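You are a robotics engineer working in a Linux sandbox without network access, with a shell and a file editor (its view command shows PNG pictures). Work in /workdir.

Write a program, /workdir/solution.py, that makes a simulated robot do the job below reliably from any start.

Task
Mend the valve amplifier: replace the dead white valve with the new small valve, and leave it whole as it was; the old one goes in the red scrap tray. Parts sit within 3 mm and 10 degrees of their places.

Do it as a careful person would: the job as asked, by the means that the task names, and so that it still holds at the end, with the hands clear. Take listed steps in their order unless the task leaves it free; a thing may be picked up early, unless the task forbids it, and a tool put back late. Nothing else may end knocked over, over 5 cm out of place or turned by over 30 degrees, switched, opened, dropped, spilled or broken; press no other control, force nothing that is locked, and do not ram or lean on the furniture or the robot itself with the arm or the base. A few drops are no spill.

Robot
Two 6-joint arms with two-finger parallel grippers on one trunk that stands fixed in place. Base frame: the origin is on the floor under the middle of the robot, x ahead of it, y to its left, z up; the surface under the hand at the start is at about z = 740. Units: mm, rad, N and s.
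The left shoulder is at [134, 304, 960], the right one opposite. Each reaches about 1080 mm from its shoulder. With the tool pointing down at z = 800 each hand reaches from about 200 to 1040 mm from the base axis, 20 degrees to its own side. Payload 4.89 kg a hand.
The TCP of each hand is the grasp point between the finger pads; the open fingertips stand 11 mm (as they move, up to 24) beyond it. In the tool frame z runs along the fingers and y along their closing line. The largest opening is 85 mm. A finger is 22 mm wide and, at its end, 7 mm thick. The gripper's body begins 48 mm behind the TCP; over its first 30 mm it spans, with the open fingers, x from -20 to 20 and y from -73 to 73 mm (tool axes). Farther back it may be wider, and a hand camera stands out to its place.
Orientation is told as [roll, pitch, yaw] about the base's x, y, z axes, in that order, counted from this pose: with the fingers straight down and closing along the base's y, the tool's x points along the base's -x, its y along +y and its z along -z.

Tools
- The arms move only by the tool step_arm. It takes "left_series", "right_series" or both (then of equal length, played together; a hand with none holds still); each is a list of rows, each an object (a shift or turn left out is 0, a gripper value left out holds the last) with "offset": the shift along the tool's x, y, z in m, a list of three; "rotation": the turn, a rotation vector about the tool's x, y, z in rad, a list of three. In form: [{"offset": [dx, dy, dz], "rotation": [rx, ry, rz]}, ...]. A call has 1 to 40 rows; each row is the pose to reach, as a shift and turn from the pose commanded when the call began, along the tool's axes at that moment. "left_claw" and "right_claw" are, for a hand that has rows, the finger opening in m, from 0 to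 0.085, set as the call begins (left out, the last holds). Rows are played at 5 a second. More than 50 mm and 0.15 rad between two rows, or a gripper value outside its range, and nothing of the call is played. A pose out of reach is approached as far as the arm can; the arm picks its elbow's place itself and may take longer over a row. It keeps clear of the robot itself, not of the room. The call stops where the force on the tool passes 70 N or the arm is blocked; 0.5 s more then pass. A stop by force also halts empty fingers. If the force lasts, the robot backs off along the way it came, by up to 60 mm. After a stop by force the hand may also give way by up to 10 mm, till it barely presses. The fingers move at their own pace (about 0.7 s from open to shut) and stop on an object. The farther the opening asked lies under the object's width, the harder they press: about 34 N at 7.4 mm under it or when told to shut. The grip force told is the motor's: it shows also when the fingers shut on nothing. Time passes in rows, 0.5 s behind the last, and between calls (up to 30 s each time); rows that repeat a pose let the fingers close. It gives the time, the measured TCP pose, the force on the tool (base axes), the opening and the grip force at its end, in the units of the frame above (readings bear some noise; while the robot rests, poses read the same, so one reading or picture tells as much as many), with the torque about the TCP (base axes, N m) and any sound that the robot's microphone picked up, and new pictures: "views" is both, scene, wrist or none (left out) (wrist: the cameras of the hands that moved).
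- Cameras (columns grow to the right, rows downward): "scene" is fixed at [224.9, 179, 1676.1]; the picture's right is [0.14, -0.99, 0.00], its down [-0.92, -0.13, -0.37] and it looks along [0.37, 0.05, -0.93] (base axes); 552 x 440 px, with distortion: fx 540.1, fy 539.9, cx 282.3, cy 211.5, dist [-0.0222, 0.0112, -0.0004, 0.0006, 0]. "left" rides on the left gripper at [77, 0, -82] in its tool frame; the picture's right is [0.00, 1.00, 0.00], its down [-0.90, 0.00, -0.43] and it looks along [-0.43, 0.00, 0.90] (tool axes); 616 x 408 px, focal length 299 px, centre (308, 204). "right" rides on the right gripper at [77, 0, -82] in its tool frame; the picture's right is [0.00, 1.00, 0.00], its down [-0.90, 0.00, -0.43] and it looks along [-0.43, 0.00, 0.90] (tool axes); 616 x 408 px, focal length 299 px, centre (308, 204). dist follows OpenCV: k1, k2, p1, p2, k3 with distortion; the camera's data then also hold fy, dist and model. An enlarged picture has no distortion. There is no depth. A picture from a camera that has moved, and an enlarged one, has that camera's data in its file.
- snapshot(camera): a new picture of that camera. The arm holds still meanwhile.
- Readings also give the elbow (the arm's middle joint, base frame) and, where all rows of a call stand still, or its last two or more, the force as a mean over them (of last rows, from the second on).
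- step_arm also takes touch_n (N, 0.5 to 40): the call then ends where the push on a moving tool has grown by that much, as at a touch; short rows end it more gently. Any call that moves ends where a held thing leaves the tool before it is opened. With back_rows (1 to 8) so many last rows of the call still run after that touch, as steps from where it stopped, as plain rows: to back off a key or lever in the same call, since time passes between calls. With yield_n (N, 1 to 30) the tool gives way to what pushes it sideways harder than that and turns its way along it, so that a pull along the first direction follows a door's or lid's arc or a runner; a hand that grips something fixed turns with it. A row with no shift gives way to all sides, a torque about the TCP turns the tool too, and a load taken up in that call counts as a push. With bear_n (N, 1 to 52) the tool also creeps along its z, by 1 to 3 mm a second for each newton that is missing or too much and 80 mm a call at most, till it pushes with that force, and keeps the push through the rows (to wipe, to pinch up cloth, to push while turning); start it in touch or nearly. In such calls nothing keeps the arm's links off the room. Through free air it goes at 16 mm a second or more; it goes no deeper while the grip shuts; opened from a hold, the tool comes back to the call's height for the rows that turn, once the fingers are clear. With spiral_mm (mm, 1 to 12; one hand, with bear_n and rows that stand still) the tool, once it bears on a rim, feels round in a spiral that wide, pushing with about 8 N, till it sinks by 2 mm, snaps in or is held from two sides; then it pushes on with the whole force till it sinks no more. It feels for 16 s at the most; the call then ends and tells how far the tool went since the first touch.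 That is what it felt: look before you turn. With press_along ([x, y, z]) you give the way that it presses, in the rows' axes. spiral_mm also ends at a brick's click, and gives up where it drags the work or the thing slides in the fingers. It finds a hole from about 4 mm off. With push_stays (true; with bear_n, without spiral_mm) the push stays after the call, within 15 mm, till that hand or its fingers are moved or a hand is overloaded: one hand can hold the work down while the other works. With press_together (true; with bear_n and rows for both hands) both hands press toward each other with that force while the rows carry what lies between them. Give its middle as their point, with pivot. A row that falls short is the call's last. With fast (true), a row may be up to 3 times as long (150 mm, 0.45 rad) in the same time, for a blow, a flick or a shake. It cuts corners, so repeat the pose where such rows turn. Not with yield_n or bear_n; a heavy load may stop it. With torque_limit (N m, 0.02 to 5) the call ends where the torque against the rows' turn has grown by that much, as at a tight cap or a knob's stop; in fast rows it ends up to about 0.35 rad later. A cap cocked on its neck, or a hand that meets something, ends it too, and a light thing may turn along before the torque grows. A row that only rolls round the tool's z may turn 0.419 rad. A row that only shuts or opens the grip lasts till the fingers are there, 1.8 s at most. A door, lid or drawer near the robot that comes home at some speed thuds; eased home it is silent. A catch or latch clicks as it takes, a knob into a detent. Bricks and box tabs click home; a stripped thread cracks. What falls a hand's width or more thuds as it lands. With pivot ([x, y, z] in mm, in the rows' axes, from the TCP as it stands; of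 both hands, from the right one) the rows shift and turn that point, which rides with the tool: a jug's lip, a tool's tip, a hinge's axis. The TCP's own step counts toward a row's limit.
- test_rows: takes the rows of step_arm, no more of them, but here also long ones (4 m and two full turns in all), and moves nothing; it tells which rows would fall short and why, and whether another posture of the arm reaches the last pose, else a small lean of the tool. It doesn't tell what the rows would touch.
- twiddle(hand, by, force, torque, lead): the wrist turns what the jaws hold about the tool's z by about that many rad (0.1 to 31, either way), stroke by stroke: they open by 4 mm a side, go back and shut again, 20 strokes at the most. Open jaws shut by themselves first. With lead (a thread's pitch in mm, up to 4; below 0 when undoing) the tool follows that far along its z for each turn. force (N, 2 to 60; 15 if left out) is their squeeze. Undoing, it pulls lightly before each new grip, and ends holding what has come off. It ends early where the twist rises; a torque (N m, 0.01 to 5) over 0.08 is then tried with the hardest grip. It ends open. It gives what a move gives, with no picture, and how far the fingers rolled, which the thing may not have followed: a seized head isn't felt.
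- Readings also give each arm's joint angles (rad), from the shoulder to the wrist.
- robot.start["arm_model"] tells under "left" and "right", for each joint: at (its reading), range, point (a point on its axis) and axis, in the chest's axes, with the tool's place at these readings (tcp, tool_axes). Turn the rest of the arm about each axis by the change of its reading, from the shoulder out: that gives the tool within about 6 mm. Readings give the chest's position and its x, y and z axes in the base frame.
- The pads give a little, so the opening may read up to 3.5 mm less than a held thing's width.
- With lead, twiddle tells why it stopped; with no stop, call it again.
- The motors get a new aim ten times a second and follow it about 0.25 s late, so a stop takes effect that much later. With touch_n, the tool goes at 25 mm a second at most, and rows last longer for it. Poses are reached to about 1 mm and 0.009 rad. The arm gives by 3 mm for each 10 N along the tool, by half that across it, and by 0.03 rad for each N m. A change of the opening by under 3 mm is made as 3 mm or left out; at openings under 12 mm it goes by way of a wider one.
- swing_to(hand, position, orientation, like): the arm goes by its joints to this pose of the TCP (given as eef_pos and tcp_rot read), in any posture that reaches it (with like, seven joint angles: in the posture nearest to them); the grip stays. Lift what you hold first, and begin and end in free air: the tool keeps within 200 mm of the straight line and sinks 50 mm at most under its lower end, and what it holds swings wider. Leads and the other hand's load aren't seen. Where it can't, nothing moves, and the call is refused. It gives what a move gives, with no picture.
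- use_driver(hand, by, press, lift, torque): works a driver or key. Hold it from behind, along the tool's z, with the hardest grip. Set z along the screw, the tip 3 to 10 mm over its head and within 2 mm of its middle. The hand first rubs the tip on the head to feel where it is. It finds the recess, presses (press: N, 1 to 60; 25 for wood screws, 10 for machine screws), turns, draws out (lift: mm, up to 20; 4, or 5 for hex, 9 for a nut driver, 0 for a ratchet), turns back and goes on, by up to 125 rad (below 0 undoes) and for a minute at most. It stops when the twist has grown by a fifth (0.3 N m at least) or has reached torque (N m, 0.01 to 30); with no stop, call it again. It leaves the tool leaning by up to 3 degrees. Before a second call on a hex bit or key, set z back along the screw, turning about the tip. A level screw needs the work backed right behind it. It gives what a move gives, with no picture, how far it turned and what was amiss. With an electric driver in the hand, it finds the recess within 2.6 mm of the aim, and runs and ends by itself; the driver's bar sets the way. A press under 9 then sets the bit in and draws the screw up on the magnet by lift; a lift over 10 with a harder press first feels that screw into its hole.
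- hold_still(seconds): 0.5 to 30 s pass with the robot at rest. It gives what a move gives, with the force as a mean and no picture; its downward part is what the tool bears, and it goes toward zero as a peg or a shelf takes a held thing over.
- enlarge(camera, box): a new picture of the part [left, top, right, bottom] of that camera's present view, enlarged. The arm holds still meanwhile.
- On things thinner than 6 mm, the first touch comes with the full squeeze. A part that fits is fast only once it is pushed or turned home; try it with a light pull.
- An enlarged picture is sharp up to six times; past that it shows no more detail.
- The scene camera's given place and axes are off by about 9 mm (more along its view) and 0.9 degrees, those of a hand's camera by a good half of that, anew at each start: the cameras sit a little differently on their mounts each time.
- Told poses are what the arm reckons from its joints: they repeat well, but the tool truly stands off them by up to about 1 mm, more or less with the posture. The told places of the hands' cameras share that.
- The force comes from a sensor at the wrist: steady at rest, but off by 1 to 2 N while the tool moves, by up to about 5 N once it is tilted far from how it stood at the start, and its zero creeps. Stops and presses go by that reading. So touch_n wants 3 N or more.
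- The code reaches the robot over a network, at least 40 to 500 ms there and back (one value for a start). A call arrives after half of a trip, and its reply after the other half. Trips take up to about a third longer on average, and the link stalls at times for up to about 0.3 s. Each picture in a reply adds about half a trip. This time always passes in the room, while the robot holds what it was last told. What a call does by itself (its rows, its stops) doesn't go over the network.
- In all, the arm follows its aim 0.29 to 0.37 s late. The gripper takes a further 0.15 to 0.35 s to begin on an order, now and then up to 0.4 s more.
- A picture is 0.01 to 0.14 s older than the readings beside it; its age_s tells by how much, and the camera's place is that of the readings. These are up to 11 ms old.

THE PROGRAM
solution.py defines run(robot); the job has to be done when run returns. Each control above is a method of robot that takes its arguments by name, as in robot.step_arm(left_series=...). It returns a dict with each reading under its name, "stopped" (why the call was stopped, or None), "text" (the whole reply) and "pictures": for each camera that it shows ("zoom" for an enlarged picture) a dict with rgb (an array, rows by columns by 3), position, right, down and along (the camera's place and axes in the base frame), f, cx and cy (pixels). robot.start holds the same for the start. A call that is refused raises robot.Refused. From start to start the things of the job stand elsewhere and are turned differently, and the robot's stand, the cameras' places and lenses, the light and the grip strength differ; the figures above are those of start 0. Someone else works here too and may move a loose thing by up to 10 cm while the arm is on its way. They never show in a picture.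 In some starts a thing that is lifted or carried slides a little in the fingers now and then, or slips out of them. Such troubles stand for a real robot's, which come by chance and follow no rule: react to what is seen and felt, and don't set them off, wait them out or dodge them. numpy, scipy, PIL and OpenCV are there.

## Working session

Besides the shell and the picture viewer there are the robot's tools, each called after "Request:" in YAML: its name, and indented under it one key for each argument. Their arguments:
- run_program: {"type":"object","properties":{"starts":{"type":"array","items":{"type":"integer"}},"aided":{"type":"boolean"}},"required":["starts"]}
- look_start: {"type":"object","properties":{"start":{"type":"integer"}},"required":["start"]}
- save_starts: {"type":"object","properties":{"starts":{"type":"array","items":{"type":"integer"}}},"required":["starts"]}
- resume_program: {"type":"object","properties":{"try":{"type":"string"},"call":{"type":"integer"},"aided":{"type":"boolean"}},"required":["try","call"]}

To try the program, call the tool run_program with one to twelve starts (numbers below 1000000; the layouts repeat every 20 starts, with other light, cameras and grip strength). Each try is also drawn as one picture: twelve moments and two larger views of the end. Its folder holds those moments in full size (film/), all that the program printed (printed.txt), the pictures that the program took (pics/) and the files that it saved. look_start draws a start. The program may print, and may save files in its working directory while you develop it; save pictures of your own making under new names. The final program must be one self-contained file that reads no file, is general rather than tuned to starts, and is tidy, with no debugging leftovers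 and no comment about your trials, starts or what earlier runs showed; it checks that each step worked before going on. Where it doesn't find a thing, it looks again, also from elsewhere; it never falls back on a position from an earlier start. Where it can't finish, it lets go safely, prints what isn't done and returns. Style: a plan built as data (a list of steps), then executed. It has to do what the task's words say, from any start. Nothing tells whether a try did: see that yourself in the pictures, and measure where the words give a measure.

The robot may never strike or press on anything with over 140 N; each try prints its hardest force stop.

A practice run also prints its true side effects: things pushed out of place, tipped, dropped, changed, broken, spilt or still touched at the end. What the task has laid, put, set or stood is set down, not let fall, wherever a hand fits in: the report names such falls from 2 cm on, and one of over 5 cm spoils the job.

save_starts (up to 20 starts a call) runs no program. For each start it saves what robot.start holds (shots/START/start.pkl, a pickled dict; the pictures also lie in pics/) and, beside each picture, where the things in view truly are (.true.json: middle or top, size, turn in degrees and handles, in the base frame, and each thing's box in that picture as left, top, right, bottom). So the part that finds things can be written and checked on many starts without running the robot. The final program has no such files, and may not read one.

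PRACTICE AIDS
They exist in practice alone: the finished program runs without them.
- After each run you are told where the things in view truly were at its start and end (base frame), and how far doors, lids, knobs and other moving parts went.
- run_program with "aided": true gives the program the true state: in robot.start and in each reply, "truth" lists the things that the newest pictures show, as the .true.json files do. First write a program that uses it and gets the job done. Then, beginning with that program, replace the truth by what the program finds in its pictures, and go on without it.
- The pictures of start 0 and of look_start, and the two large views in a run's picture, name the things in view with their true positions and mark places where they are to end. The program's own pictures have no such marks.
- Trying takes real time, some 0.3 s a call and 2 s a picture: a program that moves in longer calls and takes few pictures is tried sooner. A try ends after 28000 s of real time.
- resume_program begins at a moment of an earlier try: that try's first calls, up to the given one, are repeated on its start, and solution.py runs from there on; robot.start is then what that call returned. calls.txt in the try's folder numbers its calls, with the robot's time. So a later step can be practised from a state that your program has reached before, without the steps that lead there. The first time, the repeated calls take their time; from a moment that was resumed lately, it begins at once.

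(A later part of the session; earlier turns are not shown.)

Request:
run_program:
  starts: [298,299,257,258,241,242]
  aided: true

```text
start 298: the program ran to its end; ended at 984 s after 357 calls; force stops 0; side effects: none; picture: runs/039_start298/film.png
truly, at the start (base frame, mm): big power valve middle [525.0, 232.0, 848.0], turned -90.0 degrees; big power valve middle [525.0, 292.0, 848.0], turned -90.0 degrees; new small valve middle [466.0, 395.0, 756.0], turned 148.0 degrees; blue shielding can middle [525.0, 115.0, 841.0], turned -90.0 degrees; dead white valve middle [525.0, 115.0, 839.0], turned -90.0 degrees; scrap tray top [643.0, -70.0, 744.0], turned -88.0 degrees; red scrap tray middle [643.0, -70.0, 756.0], turned -88.0 degrees; yellow jack plug middle [538.0, -193.0, 747.0], turned 179.0 degrees; green jack plug middle [582.0, -209.0, 747.0], turned 179.0 degrees; purple jack plug middle [626.0, -199.0, 747.0], turned 179.0 degrees; red jack plug middle [494.0, -211.0, 747.0], turned 179.0 degrees; valve block middle [575.0, 395.0, 751.0], turned -97.0 degrees; valve amplifier chassis middle [556.0, 170.0, 803.0], turned -90.0 degrees; valve leaflet middle [801.0, 240.0, 873.0], turned -87.0 degrees
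truly, at the end (base frame, mm): big power valve middle [525.0, 232.0, 848.0], turned -90.0 degrees; big power valve middle [525.0, 292.0, 848.0], turned -90.0 degrees; new small valve middle [525.0, 115.0, 839.0], turned -89.0 degrees; blue shielding can middle [525.0, 115.0, 841.0], turned -90.0 degrees; dead white valve middle [643.0, -63.0, 760.0], turned -84.0 degrees; scrap tray top [643.0, -70.0, 744.0], turned -88.0 degrees; red jack plug middle [494.0, -211.0, 747.0], turned 179.0 degrees; valve block middle [574.0, 395.0, 751.0], turned -97.0 degrees; valve amplifier chassis middle [556.0, 170.0, 803.0], turned -90.0 degrees; yellow jack plug middle [538.0, -193.0, 747.0], turned 179.0 degrees; green jack plug middle [582.0, -209.0, 747.0], turned 179.0 degrees; purple jack plug middle [626.0, -199.0, 747.0], turned 179.0 degrees
x: DROP dead valve
lay the dead valve in the red tray: the dead valve has slipped out of the fingers
lay the dead valve in the red tray: the dead valve did not come between the fingers
lay the dead valve in the red tray: the dead valve did not come between the fingers
x: DROP dead valve
lay the dead valve in the red tray: the dead valve has slipped out of the fingers
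x: DROP new valve
stand the new valve in its block: the new valve has slipped out of the fingers
stand the new valve in its block: the new valve did not come between the fingers
stand the new valve in its block: the new valve did not come between the fingers
x: DROP new valve
stand the new valve in its block: the new valve has slipped out of the fingers
The valve is replaced.

start 299: the program ran to its end; ended at 777 s after 336 calls; force stops 0; side effects: dead valve was dropped, not set down; picture: runs/039_start299/film.png
truly, at the start (base frame, mm): big power valve middle [725.0, 232.0, 848.0], turned -90.0 degrees; big power valve middle [725.0, 292.0, 848.0], turned -90.0 degrees; new small valve middle [597.0, 266.0, 756.0], turned 169.0 degrees; blue shielding can middle [725.0, 115.0, 841.0], turned -90.0 degrees; dead white valve middle [725.0, 115.0, 839.0], turned -90.0 degrees; scrap tray top [717.0, -82.0, 744.0], turned -89.0 degrees; red jack plug middle [694.0, -211.0, 747.0], turned 179.0 degrees; red scrap tray middle [717.0, -82.0, 756.0], turned -89.0 degrees; yellow jack plug middle [738.0, -193.0, 747.0], turned 179.0 degrees; green jack plug middle [782.0, -209.0, 747.0], turned 179.0 degrees; purple jack plug middle [826.0, -199.0, 747.0], turned 179.0 degrees; valve block middle [756.0, 434.0, 751.0], turned -89.0 degrees; valve amplifier chassis middle [756.0, 170.0, 803.0], turned -90.0 degrees
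truly, at the end (base frame, mm): big power valve middle [725.0, 232.0, 848.0], turned -90.0 degrees; big power valve middle [725.0, 292.0, 848.0], turned -90.0 degrees; new small valve middle [725.0, 115.0, 839.0], turned -90.0 degrees; blue shielding can middle [725.0, 115.0, 841.0], turned -4.0 degrees; dead white valve middle [750.0, -86.0, 760.0], turned -25.0 degrees; scrap tray top [717.0, -85.0, 744.0], turned -90.0 degrees; valve block middle [756.0, 434.0, 751.0], turned -89.0 degrees; valve amplifier chassis middle [756.0, 170.0, 803.0], turned -90.0 degrees
x: DROP can
x: DROP dead valve
lay the dead valve in the red tray: the dead valve has slipped out of the fingers
x: DROP new valve
stand the new valve in its block: the new valve has slipped out of the fingers
x: DROP new valve
put the can back on: the can has slipped out of the fingers
put the can back on: the can stood upside down
put the can back on: the can has slipped out of the fingers
put the can back on: the can stood upside down
put the can back on: the can has slipped out of the fingers
The valve is replaced.

start 257: the program ran to its end; ended at 597 s after 264 calls; force stops 0; side effects: none; picture: runs/039_start257/film.png
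truly, at the start (base frame, mm): big power valve middle [725.0, 232.0, 848.0], turned -90.0 degrees; big power valve middle [725.0, 292.0, 848.0], turned -90.0 degrees; new small valve middle [672.0, 457.0, 756.0], turned -98.0 degrees; blue shielding can middle [725.0, 115.0, 841.0], turned -90.0 degrees; dead white valve middle [725.0, 115.0, 839.0], turned -90.0 degrees; scrap tray top [778.0, -87.0, 744.0], turned -83.0 degrees; red jack plug middle [694.0, -211.0, 747.0], turned 179.0 degrees; yellow jack plug middle [738.0, -193.0, 747.0], turned 179.0 degrees; red scrap tray middle [778.0, -87.0, 756.0], turned -83.0 degrees; green jack plug middle [782.0, -209.0, 747.0], turned 179.0 degrees; purple jack plug middle [826.0, -199.0, 747.0], turned 179.0 degrees; valve block middle [826.0, 417.0, 751.0], turned -87.0 degrees
truly, at the end (base frame, mm): big power valve middle [725.0, 232.0, 848.0], turned -90.0 degrees; big power valve middle [725.0, 292.0, 848.0], turned -90.0 degrees; new small valve middle [725.0, 115.0, 839.0], turned -91.0 degrees; blue shielding can middle [725.0, 115.0, 841.0], turned -90.0 degrees; dead white valve middle [779.0, -88.0, 760.0], turned -94.0 degrees; scrap tray top [779.0, -88.0, 744.0], turned -83.0 degrees; valve amplifier chassis middle [756.0, 170.0, 803.0], turned -90.0 degrees; valve block middle [826.0, 417.0, 751.0], turned -87.0 degrees
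x: DROP dead valve
lay the dead valve in the red tray: the dead valve has slipped out of the fingers
x: DROP dead valve
lay the dead valve in the red tray: the dead valve has slipped out of the fingers
x: DROP new valve
push the new valve home: the new valve has slipped out of the fingers
x: DROP new valve
The valve is replaced.

start 258: the program ran to its end; ended at 701 s after 295 calls; force stops 0; side effects: none; picture: runs/039_start258/film.png
truly, at the start (base frame, mm): big power valve middle [525.0, 232.0, 848.0], turned -90.0 degrees; big power valve middle [525.0, 292.0, 848.0], turned -90.0 degrees; new small valve middle [466.0, 395.0, 756.0], turned 148.0 degrees; blue shielding can middle [525.0, 115.0, 841.0], turned -90.0 degrees; dead white valve middle [525.0, 115.0, 839.0], turned -90.0 degrees; scrap tray top [643.0, -70.0, 744.0], turned -88.0 degrees; valve block middle [575.0, 395.0, 751.0], turned -97.0 degrees; valve amplifier chassis middle [556.0, 170.0, 803.0], turned -90.0 degrees; red scrap tray middle [643.0, -70.0, 756.0], turned -88.0 degrees; yellow jack plug middle [538.0, -193.0, 747.0], turned 179.0 degrees; red jack plug middle [494.0, -211.0, 747.0], turned 179.0 degrees; green jack plug middle [582.0, -209.0, 747.0], turned 179.0 degrees
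truly, at the end (base frame, mm): big power valve middle [525.0, 232.0, 848.0], turned -90.0 degrees; big power valve middle [525.0, 292.0, 848.0], turned -90.0 degrees; new small valve middle [525.0, 115.0, 839.0], turned -90.0 degrees; blue shielding can middle [525.0, 115.0, 841.0], turned -90.0 degrees; dead white valve middle [647.0, -116.0, 760.0], turned -89.0 degrees; scrap tray top [649.0, -108.0, 744.0], turned -84.0 degrees; red jack plug middle [494.0, -211.0, 747.0], turned 179.0 degrees; valve amplifier chassis middle [556.0, 170.0, 803.0], turned -90.0 degrees; valve block middle [576.0, 395.0, 751.0], turned -104.0 degrees; yellow jack plug middle [538.0, -193.0, 747.0], turned 179.0 degrees; green jack plug middle [582.0, -209.0, 747.0], turned 179.0 degrees; purple jack plug middle [626.0, -199.0, 747.0], turned 179.0 degrees
x: DROP can
take the can off and stand it aside: the can has slipped out of the fingers
x: DROP dead valve
lay the dead valve in the red tray: the dead valve has slipped out of the fingers
x: DROP dead valve
lay the dead valve in the red tray: the dead valve has slipped out of the fingers
x: DROP new valve
stand the new valve in its block: the new valve has slipped out of the fingers
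push the new valve home: the new valve could not be lined up with the key
The valve is replaced.

start 241: the program ran to its end; ended at 895 s after 255 calls; force stops 0; side effects: dead valve was dropped, not set down; picture: runs/039_start241/film.png
truly, at the start (base frame, mm): big power valve middle [825.0, 232.0, 848.0], turned -90.0 degrees; big power valve middle [825.0, 292.0, 848.0], turned -90.0 degrees; new small valve middle [772.0, 471.0, 756.0], turned 113.0 degrees; blue shielding can middle [825.0, 115.0, 841.0], turned -90.0 degrees; dead white valve middle [825.0, 115.0, 839.0], turned -90.0 degrees; scrap tray top [773.0, -78.0, 744.0], turned -92.0 degrees
truly, at the end (base frame, mm): big power valve middle [825.0, 232.0, 848.0], turned -90.0 degrees; big power valve middle [825.0, 292.0, 848.0], turned -90.0 degrees; new small valve middle [772.0, 471.0, 756.0], turned 113.0 degrees; blue shielding can middle [675.0, 159.0, 786.0], turned 3.0 degrees; dead white valve middle [992.0, -141.0, 756.0], turned 81.0 degrees; scrap tray top [770.0, -81.0, 744.0], turned -93.0 degrees; red scrap tray middle [770.0, -81.0, 756.0], turned -93.0 degrees; yellow jack plug middle [838.0, -193.0, 747.0], turned 179.0 degrees; green jack plug middle [882.0, -209.0, 747.0], turned 179.0 degrees; purple jack plug middle [930.0, -203.0, 747.0], turned 156.0 degrees; red jack plug middle [794.0, -211.0, 747.0], turned 179.0 degrees; valve amplifier chassis middle [856.0, 170.0, 803.0], turned -90.0 degrees; valve leaflet middle [1078.0, 178.0, 873.0], turned -91.0 degrees; pedalboard middle [1058.0, -410.0, 781.0], turned -90.0 degrees
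x: DROP can
take the can off and stand it aside: the can has slipped out of the fingers
x: DROP can
take the can off and stand it aside: the can has slipped out of the fingers
x: DROP dead valve
lay the dead valve in the red tray: the dead valve has slipped out of the fingers
x: DROP dead valve
lay the dead valve in the red tray: the dead valve has slipped out of the fingers
lay the dead valve in the red tray: the arm has no room there
lay the dead valve in the red tray: the arm has no room there
lay the dead valve in the red tray: the arm has no room there
lay the dead valve in the red tray: the arm has no room there
lay the dead valve in the red tray: the arm has no room there
lay the dead valve in the red tray: the arm has no room there
lay the dead valve in the red tray: the arm has no room there
lay the dead valve in the red tray: the arm has no room there
Not done: lay the dead valve in the red tray; see where the block is now; stand the new valve in its block; push the new valve home; put the can back on; see that the dead valve is still in the tray; draw the hand back

start 242: the program ran to its end; ended at 746 s after 280 calls; force stops 0; side effects: dead valve was dropped, not set down; picture: runs/039_start242/film.png
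truly, at the start (base frame, mm): big power valve middle [725.0, 332.0, 848.0], turned -90.0 degrees; big power valve middle [725.0, 392.0, 848.0], turned -90.0 degrees; new small valve middle [883.0, 558.0, 756.0], turned 102.0 degrees; blue shielding can middle [725.0, 215.0, 841.0], turned -90.0 degrees; dead white valve middle [725.0, 215.0, 839.0], turned -90.0 degrees; scrap tray top [733.0, 14.0, 744.0], turned -81.0 degrees; red jack plug middle [694.0, -111.0, 747.0], turned 179.0 degrees; yellow jack plug middle [738.0, -93.0, 747.0], turned 179.0 degrees; red scrap tray middle [733.0, 14.0, 756.0], turned -81.0 degrees; green jack plug middle [782.0, -109.0, 747.0], turned 179.0 degrees; purple jack plug middle [826.0, -99.0, 747.0], turned 179.0 degrees; valve block middle [626.0, 505.0, 751.0], turned -84.0 degrees
truly, at the end (base frame, mm): big power valve middle [725.0, 332.0, 848.0], turned -90.0 degrees; big power valve middle [725.0, 392.0, 848.0], turned -90.0 degrees; new small valve middle [578.0, 396.0, 756.0], turned 89.0 degrees; blue shielding can middle [574.0, 260.0, 786.0], turned -90.0 degrees; dead white valve middle [739.0, 13.0, 760.0], turned 134.0 degrees; scrap tray top [732.0, 14.0, 744.0], turned -80.0 degrees; valve block middle [626.0, 505.0, 751.0], turned -84.0 degrees; valve amplifier chassis middle [756.0, 270.0, 803.0], turned -90.0 degrees; red scrap tray middle [732.0, 14.0, 756.0], turned -80.0 degrees
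x: DROP dead valve
lay the dead valve in the red tray: the dead valve has slipped out of the fingers
x: DROP new valve
push the new valve home: the new valve has slipped out of the fingers
push the new valve home: the new valve did not come between the fingers
push the new valve home: the new valve did not come between the fingers
push the new valve home: the new valve did not come between the fingers
push the new valve home: the new valve did not come between the fingers
push the new valve home: the new valve did not come between the fingers
push the new valve home: the new valve did not come between the fingers
push the new valve home: the new valve did not come between the fingers
x: DROP new valve
push the new valve home: the new valve has slipped out of the fingers
push the new valve home: the block is not where it was
Not done: push the new valve home; put the can back on; see that the dead valve is still in the tray; draw the hand back
```

```bash
cd /workdir; for s in 298 242; do grep -B9 "did not come between" runs/039_start$s/log.txt | grep "arm [0-9]* {'t\|arm 3 {'left_claw': 0.019" | cut -c1-150; echo; done; n=$(grep "INJECT new" runs/039_start242/log.txt | head -1 | sed 's/^\[ *\([0-9]*\).*/\1/'); W=130 dev/lg 039_start242 $n $((n+42)) | grep -v "search\|stripe" | head -50
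```

```text
[ 71 172.8]   arm 9 {'touch_n': 10} [604.3, 78.7, 831.9] [-0.003, 0.021, 0.911] F [0.1, 0.6, 0.8] o 48.4 stopped in row 9 (left hand): the force on th
[ 86 217.3]   arm 8 {'touch_n': 10} [604.1, 78.8, 831.8] [0.01, -0.024, -2.229] F [-0.4, 0.4, 1.2] o 48.4 stopped in row 8 (left hand): the force on t
[235 661.8]   arm 9 {'touch_n': 10} [450.8, 336.0, 770.7] [-0.14, -0.201, -0.89] F [-0.4, 0.5, 1.1] o 58.1  
[236 663.9]   arm 3 {'left_claw': 0.019} [450.6, 336.1, 771.5] [-0.14, -0.201, -0.888] F [-1.8, 1.4, 2.9] o 38.1  
[260 748.2]   arm 9 {'touch_n': 10} [442.7, 311.4, 776.7] [0.279, 0.003, -1.471] F [-3.1, -0.6, 0.7] o 38.7 stopped in row 9 (left hand): the force on

[154 380.2]   arm 9 {'touch_n': 10} [642.1, 399.9, 782.3] [0.276, 0.019, -1.312] F [-1.0, -0.1, 0.6] o 39.2 stopped in row 9 (left hand): the force on
[167 424.1]   arm 9 {'touch_n': 10} [642.4, 400.5, 781.2] [0.279, -0.002, -1.316] F [-2.3, -1.1, 0.5] o 39.2 stopped in row 9 (left hand): the force o
[180 464.2]   arm 8 {'touch_n': 10} [642.4, 399.7, 782.1] [0.276, 0.002, -1.312] F [-0.9, -1.4, 0.9] o 38.5 stopped in row 8 (left hand): the force on
[193 504.9]   arm 8 {'touch_n': 10} [643.0, 399.1, 779.1] [0.281, 0.004, -1.141] F [-1.4, -0.7, 0.9] o 38.8 stopped in row 8 (left hand): the force on
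[206 545.9]   arm 8 {'touch_n': 10} [643.5, 401.7, 776.8] [0.276, -0.007, -1.482] F [-2.2, -0.7, 0.5] o 39.2 stopped in row 8 (left hand): the force o
[219 588.3]   arm 9 {'touch_n': 10} [643.1, 395.7, 776.7] [-0.284, -0.19, 1.904] F [-1.4, -0.8, 0.2] o 38.8 stopped in row 9 (left hand): the force on
[232 628.9]   arm 9 {'touch_n': 10} [642.3, 400.3, 776.4] [0.279, 0.001, -1.293] F [-2.1, -1.6, 0.4] o 38.8 stopped in row 9 (left hand): the force on

139 truth new [633, 452, 869] -123.0 1
139 INJECT new valve [633.7 451.5 869.2]
140 arm 2 {'left_claw': 0.038799999999999994} [639.6, 399, 888] [0.004, 0.004, -0.477] F [-0.2, 1.1, 0.7] o 38.8 thud
140 truth new [653, 384, 758] -164.0 88
141 truth new [655, 384, 756] -167.0 92
141 note new valve lost mid [640.1 398.8 869. ] z[1. -1. 100.]
142 PRINT push the new valve home: the new valve has slipped out of the fingers
142 STEP push the new valve home
142 note new valve lost mid [640.1 398.8 869. ] z[1. -1. 100.]
143 reach cost 0.30 [733.9 398.6 926.6] z[-43 0 -90] x[-90 0 43]
144 hunt [56] 0.70 mid [654.4 384.8 752.7] [27. -96. -7.] w 0.20
145 reach cost 0.13 [637.7 341.5 881.8] z[5 14 -99] x[-36 -92 -15]
147 reach cost 0.38 [637.4 427.9 881.8] z[5 -14 -99] x[-36 92 -15]
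149 reach cost 1.34 [668.8 384.6 959.9] z[-34 0 -94] x[-94 0 34]
150 hunt [57, 58, 59] 0.72 mid [654.6 384.9 756.6] [29. -96. -4.] w 0.13
150 align 57 0.60 [643.3 426.4 757.2] z[26 -97 -2] x[1 -2 100]
150 note new valve lying mid [654.3 384.8 756.3] z[26. -97. -2.]
151 reach cost 4.33 [631.2 395.8 825. ] z[26 9 -96] x[-26 97 2]
152 align 60 0.72 [644.1 425.3 756.6] z[26 -97 -2] x[1 -2 100]
154 arm 9 {'touch_n': 10} [642.1, 399.9, 782.3] [0.276, 0.019, -1.312] F [-1, -0.1, 0.6] o 39.2 stopped in row 9 (left hand): TOUC
156 note new valve lost mid [654.3 384.8 756.3] z[26. -97. -2.]
156 PRINT push the new valve home: the new valve did not come between the fingers
156 STEP push the new valve home
156 note new valve lost mid [654.3 384.8 756.3] z[26. -97. -2.]
157 reach cost 0.24 [748.1 384.6 926.6] z[-43 0 -90] x[-90 0 43]
158 hunt [61] 0.67 mid [652.5 385.4 752.1] [20. -97. -10.] w 0.07
159 reach cost 0.13 [635.9 342.1 881.2] z[5 14 -99] x[-36 -92 -15]
161 reach cost 0.27 [635.6 428.5 881.2] z[5 -14 -99] x[-36 92 -15]
163 reach cost 0.14 [673.8 385.2 887.6] z[-34 0 -94] x[-94 0 34]
164 hunt [62, 63, 64] 0.73 mid [654.4 384.8 756.6] [29. -96. -4.] w 0.15
164 align 62 0.60 [643.7 425.9 756.7] z[25 -97 0] x[0 0 100]
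164 note new valve lying mid [654.5 384.3 756.8] z[25. -97. 0.]
165 reach cost 4.76 [631. 396.9 825.1] z[27 7 -96] x[-25 97 0]
167 arm 9 {'touch_n': 10} [642.4, 400.5, 781.2] [0.279, -0.002, -1.316] F [-2.3, -1.1, 0.5] o 39.2 stopped in row 9 (left hand): T
169 note new valve lost mid [654.5 384.3 756.8] z[25. -97. 0.]
169 PRINT push the new valve home: the new valve did not come between the fingers
169 STEP push the new valve home
169 note new valve lost mid [654.5 384.3 756.8] z[25. -97. 0.]
170 reach cost 0.25 [748.3 384.1 926.6] z[-43 0 -90] x[-90 0 43]
171 hunt [65] 0.68 mid [654.9 386.5 751.9] [17. -98. -12.] w 0.27
172 reach cost 0.13 [638.2 343.2 881. ] z[5 14 -99] x[-36 -92 -15]
174 reach cost 0.27 [638. 429.6 881. ] z[5 -14 -99] x[-36 92 -15]
176 reach cost 0.14 [676.1 386.3 887.4] z[-34 0 -94] x[-94 0 34]
177 hunt [66, 67, 68] 0.73 mid [655.1 385.2 756.3] [25. -97. -4.] w 0.11
177 align 66 0.59 [643.5 426. 756.9] z[25 -97 -1] x[0 -1 100]
177 note new valve lying mid [654.4 384.4 756.7] z[25. -97. -1.]
178 reach cost 4.36 [631. 396.5 825.1] z[27 8 -96] x[-25 97 1]
180 arm 8 {'touch_n': 10} [642.4, 399.7, 782.1] [0.276, 0.002, -1.312] F [-0.9, -1.4, 0.9] o 38.5 stopped in row 8 (left hand): TO
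```

```bash
cd /workdir && ls && ls dev && wc -l dev/p*.py && cat dev/build.sh
```

```text
dev
pics
runs
shots
solution.py
start0
build.sh
collect.py
data.py
ed.py
errs.pkl
hook.py
inhand.py
kin.py
last.py
layouts.py
lg
lib0.py
load.py
lyset.py
mk
mock.py
mont.py
montage.py
multi.py
off.py
ortho.py
p1_motion.py
p2_vision.py
p3_job.py
shots.py
show.py
sum
valvefit.py
valveset.py
valvetest.py
x_collect.py
x_drop.py
x_flip.py
x_gap.py
x_play.py
  559 dev/p1_motion.py
  526 dev/p2_vision.py
  778 dev/p3_job.py
 1863 total
#!/bin/bash
cd /workdir; cat dev/p1_motion.py dev/p2_vision.py dev/p3_job.py > /tmp/final.py
if [ "$1" = final ]; then cp /tmp/final.py solution.py; else cat /tmp/final.py dev/hook.py $1 > solution.py; fi
python -m py_compile solution.py && rm -rf __pycache__ && wc -l /tmp/final.py
```

```bash
cd /workdir && cat dev/p1_motion.py
```

```text
"""Replace the dead valve of a valve amplifier with the left hand.

The can comes off and is stood on the bench, the dead valve is laid in the tray, the new one is
stood in its wooden block, taken again from above with its stripe toward the hand camera and
pushed home, and the can goes back on. Lengths are in mm, poses are 4 x 4 matrices in the base
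frame. A part's own frame has its origin at its foot and z along its axis.
"""
import contextlib
import copy
import itertools
import math
from collections import namedtuple
from dataclasses import dataclass

import cv2
import numpy as np
from scipy.spatial.transform import Rotation

TABLE = 740.0
DECK = TABLE + 55.0
BLOCK_TOP = TABLE + 22.0
TRAY_FLOOR = TABLE + 4.0
SPIGOT = 14.0
PAD_TIP = 22.0
FULLY_OPEN = 85.0
STRADDLE = 18.0
LEANS = np.radians([40, 33, 47, 55, 26, 19])
BERTHS = ((18.0, 1.0), (10.0, 0.65), (2.0, 0.4))  # the nearer the hand must pass, the slower it goes

# A drum is a round piece of a part whose outline shows as a step in one of a picture's maps.
# Ledges are more edges that show from above: radius, height, and 1 if lighter outside, else -1.
Drum = namedtuple("Drum", "radius lip low high is_top channel step ledges", defaults=[()])
# Radius is where the fingers hold, girth what it lies on; stations are places for a side grip.
# Seat is the height of its foot over the deck when it is home, least the likeness that tells it.
Kind = namedtuple("Kind", "length radius girth seat stations least drum")
COLLAR_AND_MICAS = ((16.5, 38.0, 1), (13.75, 37.0, -1), (12.1, 44.3, -1), (12.1, 66.6, -1))
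VALVE = Kind(86.0, 14.5, 16.0, 1.0, (54, 61, 68), 0.52, Drum(16.0, 0.0, 14.5, 36.5, False, 0, 0.3, COLLAR_AND_MICAS))
CAN = Kind(92.0, 20.0, 20.5, 0.0, (55, 70, 40), 0.62, Drum(19.85, 0.6, 0.0, 91.7, True, 1, 0.35))
HOLE = Drum(11.4, 0.0, 22.0, 22.0, True, 0, 0.6)

# The amplifier about its small socket, x away from the front: centre, half sizes, rounding.
CHASSIS = [((38, 55, DECK - 28), (85, 170, 28), 0)]
FITTINGS = [
    ((-54, 30, DECK - 28), (8, 125, 11), 0),
    ((0, 0, DECK + 7), (15, 15, 6), 2),
    ((80, 45, DECK + 30), (38, 36, 30), 0),
    ((82, 165, DECK + 36), (41, 43, 36), 0),
    ((87, -85, DECK + 25), (0, 0, 27), 18),
    ((0, 117, DECK + 47), (0, 0, 47), 19),
    ((0, 177, DECK + 47), (0, 0, 47), 19),
]
PEDALS = [((230, -560, TABLE + 45), (90, 270, 45), 0)]
LEAFLET_SHEET = [((10, 0, 148), (12, 214, 152), 0)]
TRAY_WALLS = [((0, 0, 2), (65, 45, 2), 0)] + [box for side in (-1, 1) for box in (
    ((side * 63.5, 0, 16), (1.5, 45, 16), 0), ((0, side * 43.5, 16), (65, 1.5, 16), 0))]
TRUNK = [((-20, 0, 420), (170, 520, 420), 0), ((60, 420, 900), (0, 0, 70), 80)]

X, Y, Z = np.eye(3)


class Trouble(Exception):
    """A step did not work out; it may be tried again."""


class NoRoom(Trouble):
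    """None of the poses that would do is in reach and clear."""


# ---------------------------------------------------------------------------------- geometry

def unit(v):
    return v / np.linalg.norm(v, axis=-1, keepdims=True)


def rigid(position=(0, 0, 0), turn=(0, 0, 0)):
    pose = np.eye(4)
    pose[:3, :3] = cv2.Rodrigues(np.array(turn, float))[0]
    pose[:3, 3] = position
    return pose


def spin(angle):
    return rigid(turn=Z * angle)


def frame(position, z, x):
    z = unit(np.asarray(z, float))
    x = unit(x - z * (z @ x))
    pose = rigid(position)
    pose[:3, :3] = np.column_stack([x, np.cross(z, x), z])
    return pose


def moved(pose, shift):
    return rigid(shift) @ pose


def turned(pose, pivot, turn):
    return rigid(pivot, turn) @ moved(pose, -pivot)


def place(pose, points):
    return np.asarray(points, float) @ pose[:3, :3].T + pose[:3, 3]


def apart(one, other):
    """How far two poses lie apart as seen from above."""
    return float(np.linalg.norm((one - other)[:2, 3]))


def inverse(pose):
    return np.linalg.inv(pose)


def turn_of(pose):
    return Rotation.from_matrix(pose[:3, :3]).as_rotvec()


def heading(angle):
    return np.array([math.cos(angle), math.sin(angle), 0.0])


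def bearing(v):
    return math.atan2(v[1], v[0])


def wrap(angle):
    return (angle + math.pi) % math.tau - math.pi


def degrees(*angles):
    return [math.radians(a) for a in angles]


def circle(count):
    return np.arange(count) * math.tau / count


def lying(kind, x, y, yaw, floor=TABLE):
    """A part on its side with its middle over (x, y), its top toward yaw and its x axis up."""
    return frame(np.array([x, y, floor + kind.girth]) - heading(yaw) * kind.length / 2, heading(yaw), Z)


def attitude(yaw, pitch=0.0, roll=0.0):
    """The tool's turn, counted from fingers down and camera toward the robot."""
    return spin(yaw) @ rigid(turn=Y * pitch) @ rigid(turn=X * roll) @ rigid(turn=Y * math.pi)


def middle(kind, pose):
    return place(pose, Z * kind.length / 2)


def between(start, end, stride, swing, long_way=False):
    """Poses on a straight line from start to end, with the twist about the tool's z kept apart."""
    z0, z1 = start[:3, 2], end[:3, 2]
    axis = np.cross(z0, z1)
    tilt = axis / max(np.linalg.norm(axis), 1e-9) * math.atan2(np.linalg.norm(axis), z0 @ z1)
    rest = inverse(rigid(turn=tilt) @ start) @ end
    twist = bearing(rest[:3, 0])
    if long_way:
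        twist -= math.copysign(math.tau, twist)
    shift = end[:3, 3] - start[:3, 3]
    count = math.ceil(max(np.linalg.norm(shift) / stride, math.hypot(np.linalg.norm(tilt), twist) / swing, 1))
    poses = []
    for part in np.arange(1, count + 1) / count:
        pose = rigid(turn=tilt * part) @ start @ spin(twist * part)
        pose[:3, 3] = start[:3, 3] + shift * part
        poses.append(pose)
    return poses


# ------------------------------------------------------------------------------------- the arm

class Linkage:
    """One arm's kinematics, from the model that the robot tells."""

    JOINTS = [0, 1, 3, 4, 5, 6]

    def __init__(self, start, side):
        model, chest = start["arm_model"][side], np.array(start["chest position"])
        self.home = np.array(model["at"])[self.JOINTS]
        self.low, self.high = (np.array(model["range"])[self.JOINTS] + [0.08, -0.08]).T
        self.low[2], self.low[4], self.high[4] = 0.3, 0.45, 2.5
        self.points = np.array(model["point"])[self.JOINTS] + chest
        self.axes = unit(np.array(model["axis"])[self.JOINTS])
        self.tool = frame(model["tcp"] + chest, model["tool_axes"][2], np.array(model["tool_axes"][0]))
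        self.wariness = 0.0

    def forward(self, angles):
        turn, shift, points, axes = np.eye(3), np.zeros(3), [], []
        for point, axis, angle in zip(self.points, self.axes, angles - self.home):
            points.append(turn @ point + shift)
            axes.append(turn @ axis)
            turn = turn @ cv2.Rodrigues(axis * angle)[0]
            shift = points[-1] - turn @ point
        chain = rigid(shift)
        chain[:3, :3] = turn
        return chain @ self.tool, np.array(points), np.array(axes)

    def solve(self, pose, near=None):
        """Joint angles for a pose: next to the angles given, else in the arm's usual posture."""
        angles = (self.home if near is None else near).copy()
        if near is None:
            angles[5] += bearing((inverse(self.tool) @ pose)[:3, 0]) * (self.axes[5] @ self.tool[:3, 2])
        for _ in range(25):
            reached, points, axes = self.forward(angles)
            error = np.r_[(pose - reached)[:3, 3] / 300, cv2.Rodrigues(pose[:3, :3] @ reached[:3, :3].T)[0].ravel()]
            if np.linalg.norm(error) < 2e-3:
                if near is None:
                    angles[5] = wrap(angles[5])
                return angles if np.all((self.low < angles) & (angles < self.high)) else None
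            slope = np.vstack([np.cross(axes, reached[:3, 3] - points).T / 300, axes.T])
            step = np.linalg.solve(slope.T @ slope + 1e-4 * np.eye(6), slope.T @ error)
            angles += step * min(1.0, 0.5 / np.abs(step).max())
        return None

    def balls(self, angles):
        """Forearm and wrist as spheres (x, y, z, radius), with room to spare."""
        tool, (_, _, elbow, wrist, knuckle, hand), axes = self.forward(angles)
        heel = hand + tool[:3, 2] * ((knuckle - hand) @ tool[:3, 2])
        forearm = [np.r_[elbow + (wrist - elbow) * t, 72 - 20 * t] for t in np.linspace(0, 1, 7)]
        housings = [np.r_[p, 54] for p in (wrist + 20 * unit(wrist - knuckle), (wrist + knuckle) / 2,
                                           knuckle - 10 * axes[4], (knuckle + heel) / 2, heel - 15 * tool[:3, 2], hand)]
        return np.array(forearm + housings + [np.r_[wrist + 50 * unit(wrist - elbow), 64]]) + [0, 0, 0, self.wariness]


def hand_balls(opening):
    """Fingers, gripper and camera as spheres in the tool frame; the first 16 are the pads."""
    half, drawn = opening / 2, 11 * max(0.0, (opening - 35) / 50) ** 2
    pads = [(x, s * (half + y), z - drawn, r) for s in (-1, 1) for x, y, z, r in (
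        (-7, 4, 18, 4), (7, 4, 18, 4), (-5, 5, 8, 6), (5, 5, 8, 6),
        (-5, 6, -2, 7), (5, 6, -2, 7), (-5, 6, -12, 7), (5, 6, -12, 7))]
    links = [(0, s * y, z, r) for s in (-1, 1) for y, z, r in (
        (half + 18, -32 - drawn, 15), (half + 5, -38 - drawn, 19), (half / 2 + 36, -56 - drawn, 17),
        (55, -80 - drawn, 19), (18, -72, 26))]
    body = [(0, 0, -115, 46), (0, 0, -150, 46), (0, 0, -190, 48), (-43, 0, -95, 26), (-43, 0, -118, 26),
            (82, 0, -102, 30), (55, 0, -120, 18)]
    return np.array(pads + links + body, float)


def finger_boxes(pose, opening):
    """What the fingers cover in a picture: the two pads, then the links."""
    balls = hand_balls(opening)
    pads = [(pose @ rigid((0, side * (opening / 2 + 4), balls[0, 2] - 16)), np.array([11, 4, 20]), 0)
            for side in (-1, 1)]
    return pads + ball_boxes(pose, balls[16:26])


def carried(pose, balls):
    return np.column_stack([place(pose, balls[:, :3]), balls[:, 3]])


def ball_boxes(pose, balls):
    return [(pose @ rigid(ball[:3]), np.zeros(3), ball[3]) for ball in balls]


def part_balls(kind, pose):
    return carried(pose, np.array([(0, 0, z, kind.girth) for z in np.linspace(10, kind.length - 10, 5)]))


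class Arm:
    """Plays poses on one arm and keeps its latest readings."""

    def __init__(self, robot, side):
        self.robot, self.side, self.reading = robot, side, robot.start
        self.linkage = Linkage(robot.start, side)
        self.aim = self.pose
        self.heard = ""
        self.watch = None

    @property
    def pose(self):
        pose = rigid(self.reading[self.side + "_eef_pos"])
        pose[:3, :3] = Rotation.from_euler("xyz", self.reading[self.side + "_tcp_rot"]).as_matrix() * [-1, 1, -1]
        return pose

    @property
    def angles(self):
        return np.array(self.reading[self.side + "_joint angles"])[Linkage.JOINTS]

    @property
    def opening(self):
        return self.reading[self.side + "_opening"]

    @property
    def downward(self):
        """The way down in the tool's axes."""
        return (-self.aim[2, :3]).tolist()

    def play(self, poses, claw=None, **options):
        """Go through the poses. Returns why the robot stopped early, or None."""
        for first in range(0, len(poses), 40):
            chunk, back = poses[first:first + 40], inverse(self.aim)
            rows = [{"offset": ((back @ p)[:3, 3] / 1000).tolist(), "rotation": turn_of(back @ p).tolist()}
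                    for p in chunk]
            order = {self.side + "_series": rows}
            if claw is not None:
                order[self.side + "_claw"] = claw / 1000
            self.reading = self.robot.step_arm(**order, **options)
            self.heard += " " + str(self.reading.get("heard", ""))
            gap = inverse(chunk[-1]) @ self.pose
            if self.reading["stopped"] or "bear_n" in options or np.linalg.norm(gap[:3, 3]) > 4:
                self.aim = self.pose
            else:
                self.aim = chunk[-1] @ rigid(gap[:3, 3] * 0.4, turn_of(gap) * 0.4)
            if "blocked" in (self.reading["stopped"] or ""):
                self.linkage.wariness = min(self.linkage.wariness + 8, 16)
            if self.watch:
                self.watch()
            if self.reading["stopped"]:
                return self.reading["stopped"]
        return None

    def line(self, goal, stride=25.0, swing=0.1, rest=0, **options):
        return self.play(between(self.aim, goal, stride, swing) + [goal] * rest, **options)

    def fingers(self, opening):
        self.play([self.aim] * 3, claw=opening)


# ------------------------------------------------------------------------------------ the room

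class Room:
    """What is known to stand about, as named groups of rounded boxes."""

    def __init__(self):
        self.groups = {}
        self.put("table", np.eye(4), [((1000, 0, TABLE - 50), (2000, 2000, 50), 0)])
        self.put("trunk", np.eye(4), TRUNK)

    def put(self, name, pose, boxes):
        self.groups[name] = [(pose @ rigid(centre), np.array(half, float), rounding)
                             for centre, half, rounding in boxes]

    def put_part(self, name, kind, pose):
        self.put(name, pose, [((0, 0, kind.length / 2), (0, 0, kind.length / 2 - 12), kind.girth)])

    def forget(self, name):
        self.groups.pop(name, None)

    def boxes(self, ignore=()):
        return [box for name, group in self.groups.items() if name not in ignore for box in group]

    def distances(self, points, ignore=()):
        """How far each box (row) is from each point (column)."""
        poses, halves, roundings = (np.array(column) for column in zip(*self.boxes(ignore)))
        beyond = np.abs((points - poses[:, None, :3, 3]) @ poses[:, :3, :3]) - halves[:, None]
        distance = np.linalg.norm(np.maximum(beyond, 0), axis=2) + np.minimum(beyond.max(axis=2), 0)
        return distance - roundings[:, None]

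    def gaps(self, points, ignore=()):
        """How far each point is from the nearest box."""
        return self.distances(points, ignore).min(axis=0)

    def berths(self, balls, ignore=()):
        """How far each box is from the nearest ball."""
        return (self.distances(balls[:, :3], ignore) - balls[:, 3]).min(axis=1)

    def clearance(self, balls, ignore=()):
        return float(self.berths(balls, ignore).min())


Option = namedtuple("Option", "cost poses note", defaults=[None])


class Pilot:
    """Chooses poses and ways for the working arm that keep clear of the room."""

    def __init__(self, arm, room):
        self.arm, self.room = arm, room
        self.load = np.zeros((0, 4))
        self.crossings = []

    def clearance(self, pose, angles, opening, ignore=(), loaded=False):
        hand = carried(pose, np.vstack([hand_balls(opening), self.load]) if loaded else hand_balls(opening))
        links = self.arm.linkage.balls(angles)
        folded = np.linalg.norm(hand[:, None, :3] - links[:8, :3], axis=2) - hand[:, 3:] - links[:8, 3]
        low = self.room.clearance(hand[:16], ignore)
        rest = self.room.clearance(np.vstack([hand[16:], links]), ignore)
        spare = self.room.clearance(np.vstack([hand, links]), (*ignore, "table"))
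        return min(low, rest, folded.min()), spare

    def choose(self, options, opening, ignore=(), sequel=None, wanted=15.0):
        """The best option whose poses are all in reach and clear, or None. Sequel adds to its cost."""
        best, least = None, math.inf
        for option in sorted(options, key=lambda o: o.cost):
            if option.cost >= least:
                break
            angles, room_left = None, wanted
            for pose in option.poses:
                angles = self.arm.linkage.solve(pose, angles)
                hard, spare = (-1, 0) if angles is None else self.clearance(pose, angles, opening, ignore)
                if hard < 0:
                    break
                room_left = min(room_left, spare)
            else:
                cost = option.cost + 2 * (1 - room_left / wanted) + 0.1 * np.abs(angles - self.arm.angles).max()
                if sequel and cost < least:
                    cost += sequel(option.note)
                if cost < least:
                    best, least = option, cost
        return best and best._replace(cost=least)

    def ways(self, start, goal):
        """Lists of corners to go by, the short and low ones first."""
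        def over(pose, height, where=None):
            return moved(pose, np.r_[(pose[:2, 3] if where is None else where), height] - pose[:3, 3])

        def inward(pose, height):
            return over(pose, height, pose[:2, 3] + 70 * unit(self.arm.linkage.points[0, :2] - pose[:2, 3]))

        def effort(corners):
            points = np.array([c[:3, 3] for c in [start] + corners])
            return np.linalg.norm(np.diff(points, axis=0), axis=1).sum() + 3 * bool(len(self.load)) * points[:, 2].max()

        ways = [[goal]]
        for rise in (0, 25, 55, 90, 140, 200):
            height = max(start[2, 3], goal[2, 3]) + rise
            ways += [[up(start, height), down(goal, height), goal]
                     for up, down in itertools.product((over, inward), repeat=2)]
            for spot in self.crossings:
                ways.append([over(start, height), over(start, height, spot), over(goal, height, spot),
                             over(goal, height), goal])
                ways += [[over(start, height), over(end, height, spot), over(goal, height), goal]
                         for end in (start, goal)]
        return sorted(ways, key=effort)

    def route(self, goal, claw, berth, pace):
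        """Poses that lead to goal with the hand this wide a berth off each thing, or None."""
        start, first, last = self.arm.aim, self.arm.angles, self.arm.linkage.solve(goal)
        if last is None:
            return None
        openings = self.arm.opening, claw or self.arm.opening  # the fingers grow longer as they shut
        hands = [np.vstack([hand_balls(opening), self.load]) for opening in openings]
        stride, swing = pace * np.array((30.0, 0.12) if len(self.load) else (42.0, 0.14))

        def gaps(pose, angles):
            whole = self.clearance(pose, angles, max(openings), loaded=True)[0]
            return np.hstack([whole, *(self.room.berths(carried(pose, hand)) for hand in hands)])

        ends = [(start, gaps(start, first) - 1), (goal, gaps(goal, last) - 1)]
        margins = np.r_[6.0, np.full(len(ends[0][1]) - 1, berth)]

        def needed(pose):
            """The margins, but less near an end that is itself tight."""
            near = [(gap, apart(pose, end), np.linalg.norm((pose - end)[:3, 3])) for end, gap in ends]
            return np.min([margins] + [np.minimum(gap + 0.1 * aside, np.maximum(gap, max(0.1 * way - 12, 0)))
                                       for gap, aside, way in near], axis=0)

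        def trace(poses, angles):
            for pose in poses:
                angles = self.arm.linkage.solve(pose, angles)
                if angles is None or np.any(gaps(pose, angles) < needed(pose)):
                    return None
            return angles

        for corners in self.ways(start, goal):
            poses, angles = [start], first
            for corner in corners:
                if np.allclose(corner, poses[-1], atol=1e-3):
                    continue
                turning = not np.allclose(corner[:3, :3], poses[-1][:3, :3], atol=0.02)
                for long_way in (False, True)[:1 + turning]:
                    leg = between(poses[-1], corner, stride, swing, long_way)
                    reached = trace(leg, angles)
                    if reached is not None:
                        poses, angles = poses + leg + [corner], reached
                        break
                else:
                    break
            else:
                return poses[1:] or [goal]
        return None

    def reach(self, options, claw=None, ignore=(), opening=None, sequel=None):
        """Go to the first pose of the best option that there is a way to, and return that option."""
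        options = list(options)
        for _ in range(5):
            best = self.choose(options, opening or claw or self.arm.opening, ignore, sequel)
            if best is None:
                break
            for berth, pace in BERTHS:
                poses = self.route(best.poses[0], claw, berth, pace)
                if poses is not None:
                    self.follow(poses, claw)
                    return best
            options = [option for option in options if option.poses is not best.poses]
        raise NoRoom("the arm has no room there")

    def follow(self, poses, claw=None):
        def miss():
            return np.linalg.norm((self.arm.pose - poses[-1])[:3, 3])

        stopped = self.arm.play(poses + poses[-1:], claw)
        if not stopped and 5 < miss() < 15:
            stopped = self.arm.line(poses[-1], 3.0, touch_n=6)
        if stopped or miss() > 5:
            self.arm.line(moved(self.arm.aim, Z * 30), 10.0)
            raise Trouble("the arm did not get there: %s" % (stopped or "it fell short"))


# --------------------------------------------------------------------------------------- grips

def grip_on(station, depth, lean, flipped=False):
    """The tool in a part's frame, coming from its +x side and leaning over its top by lean.

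    The tool's axis meets the part's at station, depth beyond the TCP. The camera is on the
    side of the part's foot unless flipped.
    """
    z = -X * math.cos(lean) - Z * math.sin(lean)
    x = X * math.sin(lean) - Z * math.cos(lean)
    return frame(Z * station - z * depth, z, -x if flipped else x)


def side_grips(kind, leans, rolls=(0.0,), skews=(0.0,)):
    """Grips on a lying part that keep the fingertips just off the ground, each with its cost.

    A grip is rolled about the part's axis and skewed about the upright; the part follows a skew.
    """
    for lean, roll, skew, station, flipped in itertools.product(leans, rolls, skews, kind.stations, (False, True)):
        corner = 11 * abs(math.sin(lean)) * math.cos(roll) + (kind.radius + 12) * abs(math.sin(roll))
        depth = PAD_TIP - (kind.girth - 3 - corner) / (math.cos(lean) * math.cos(roll))
        if depth < 19:
            cost = abs(lean - leans[0]) + 3 * abs(roll) + 4 * abs(skew) + abs(station - kind.stations[0]) / 20
            grip = spin(roll) @ grip_on(station, max(depth, 4.0), lean, flipped)
            yield cost + 0.2 * flipped, turned(grip, Z * station, X * skew)


def grips_round(kind, leans):
    """Side grips from all round a part that is about upright."""
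    return [(cost + 0.2 * abs(wrap(yaw)), spin(yaw) @ grip)
            for yaw in circle(18) for cost, grip in side_grips(kind, leans)]


def straddles(kind):
    """Poses of the nearly shut fingers with their tips astride the back of a lying part."""
    height = PAD_TIP + math.sqrt(kind.radius ** 2 - (STRADDLE / 2) ** 2)
    for lean, roll, station, flipped in itertools.product(
            degrees(0, 15, -15, 30, -30), degrees(0, 10, -10, 20, -20), (46, 26, 64), (False, True)):
        depth = (height + 11 * abs(math.sin(lean))) / math.cos(lean)
        yield abs(lean) + 2 * abs(roll) + abs(station - 46) / 50, spin(roll) @ grip_on(station, depth, lean, flipped)


def top_grips(kind):
    """Grips from above with the camera about on the side of the part's x axis; they lean only at need."""
    for turn, lean in itertools.product(degrees(*range(-45, 46, 15)), degrees(*range(-16, 17, 4))):
        yield abs(turn) + 6 * abs(lean), spin(turn) @ grip_on(kind.length - 24, 0.0, math.pi / 2 + lean)


def squared(grip):
    """The grip as it is once the pads have centred the part and lined it up between them."""
    part = inverse(grip)
    axis = unit(part[:3, 2] * [1, 0, 1])
    station = -part[:3, 3] @ part[:3, 2]
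    return inverse(frame(place(part, Z * station) * [1, 0, 1] - axis * station, axis, part[:3, 0]))


def backed(pose, distance):
    return pose @ rigid(-Z * distance)
```

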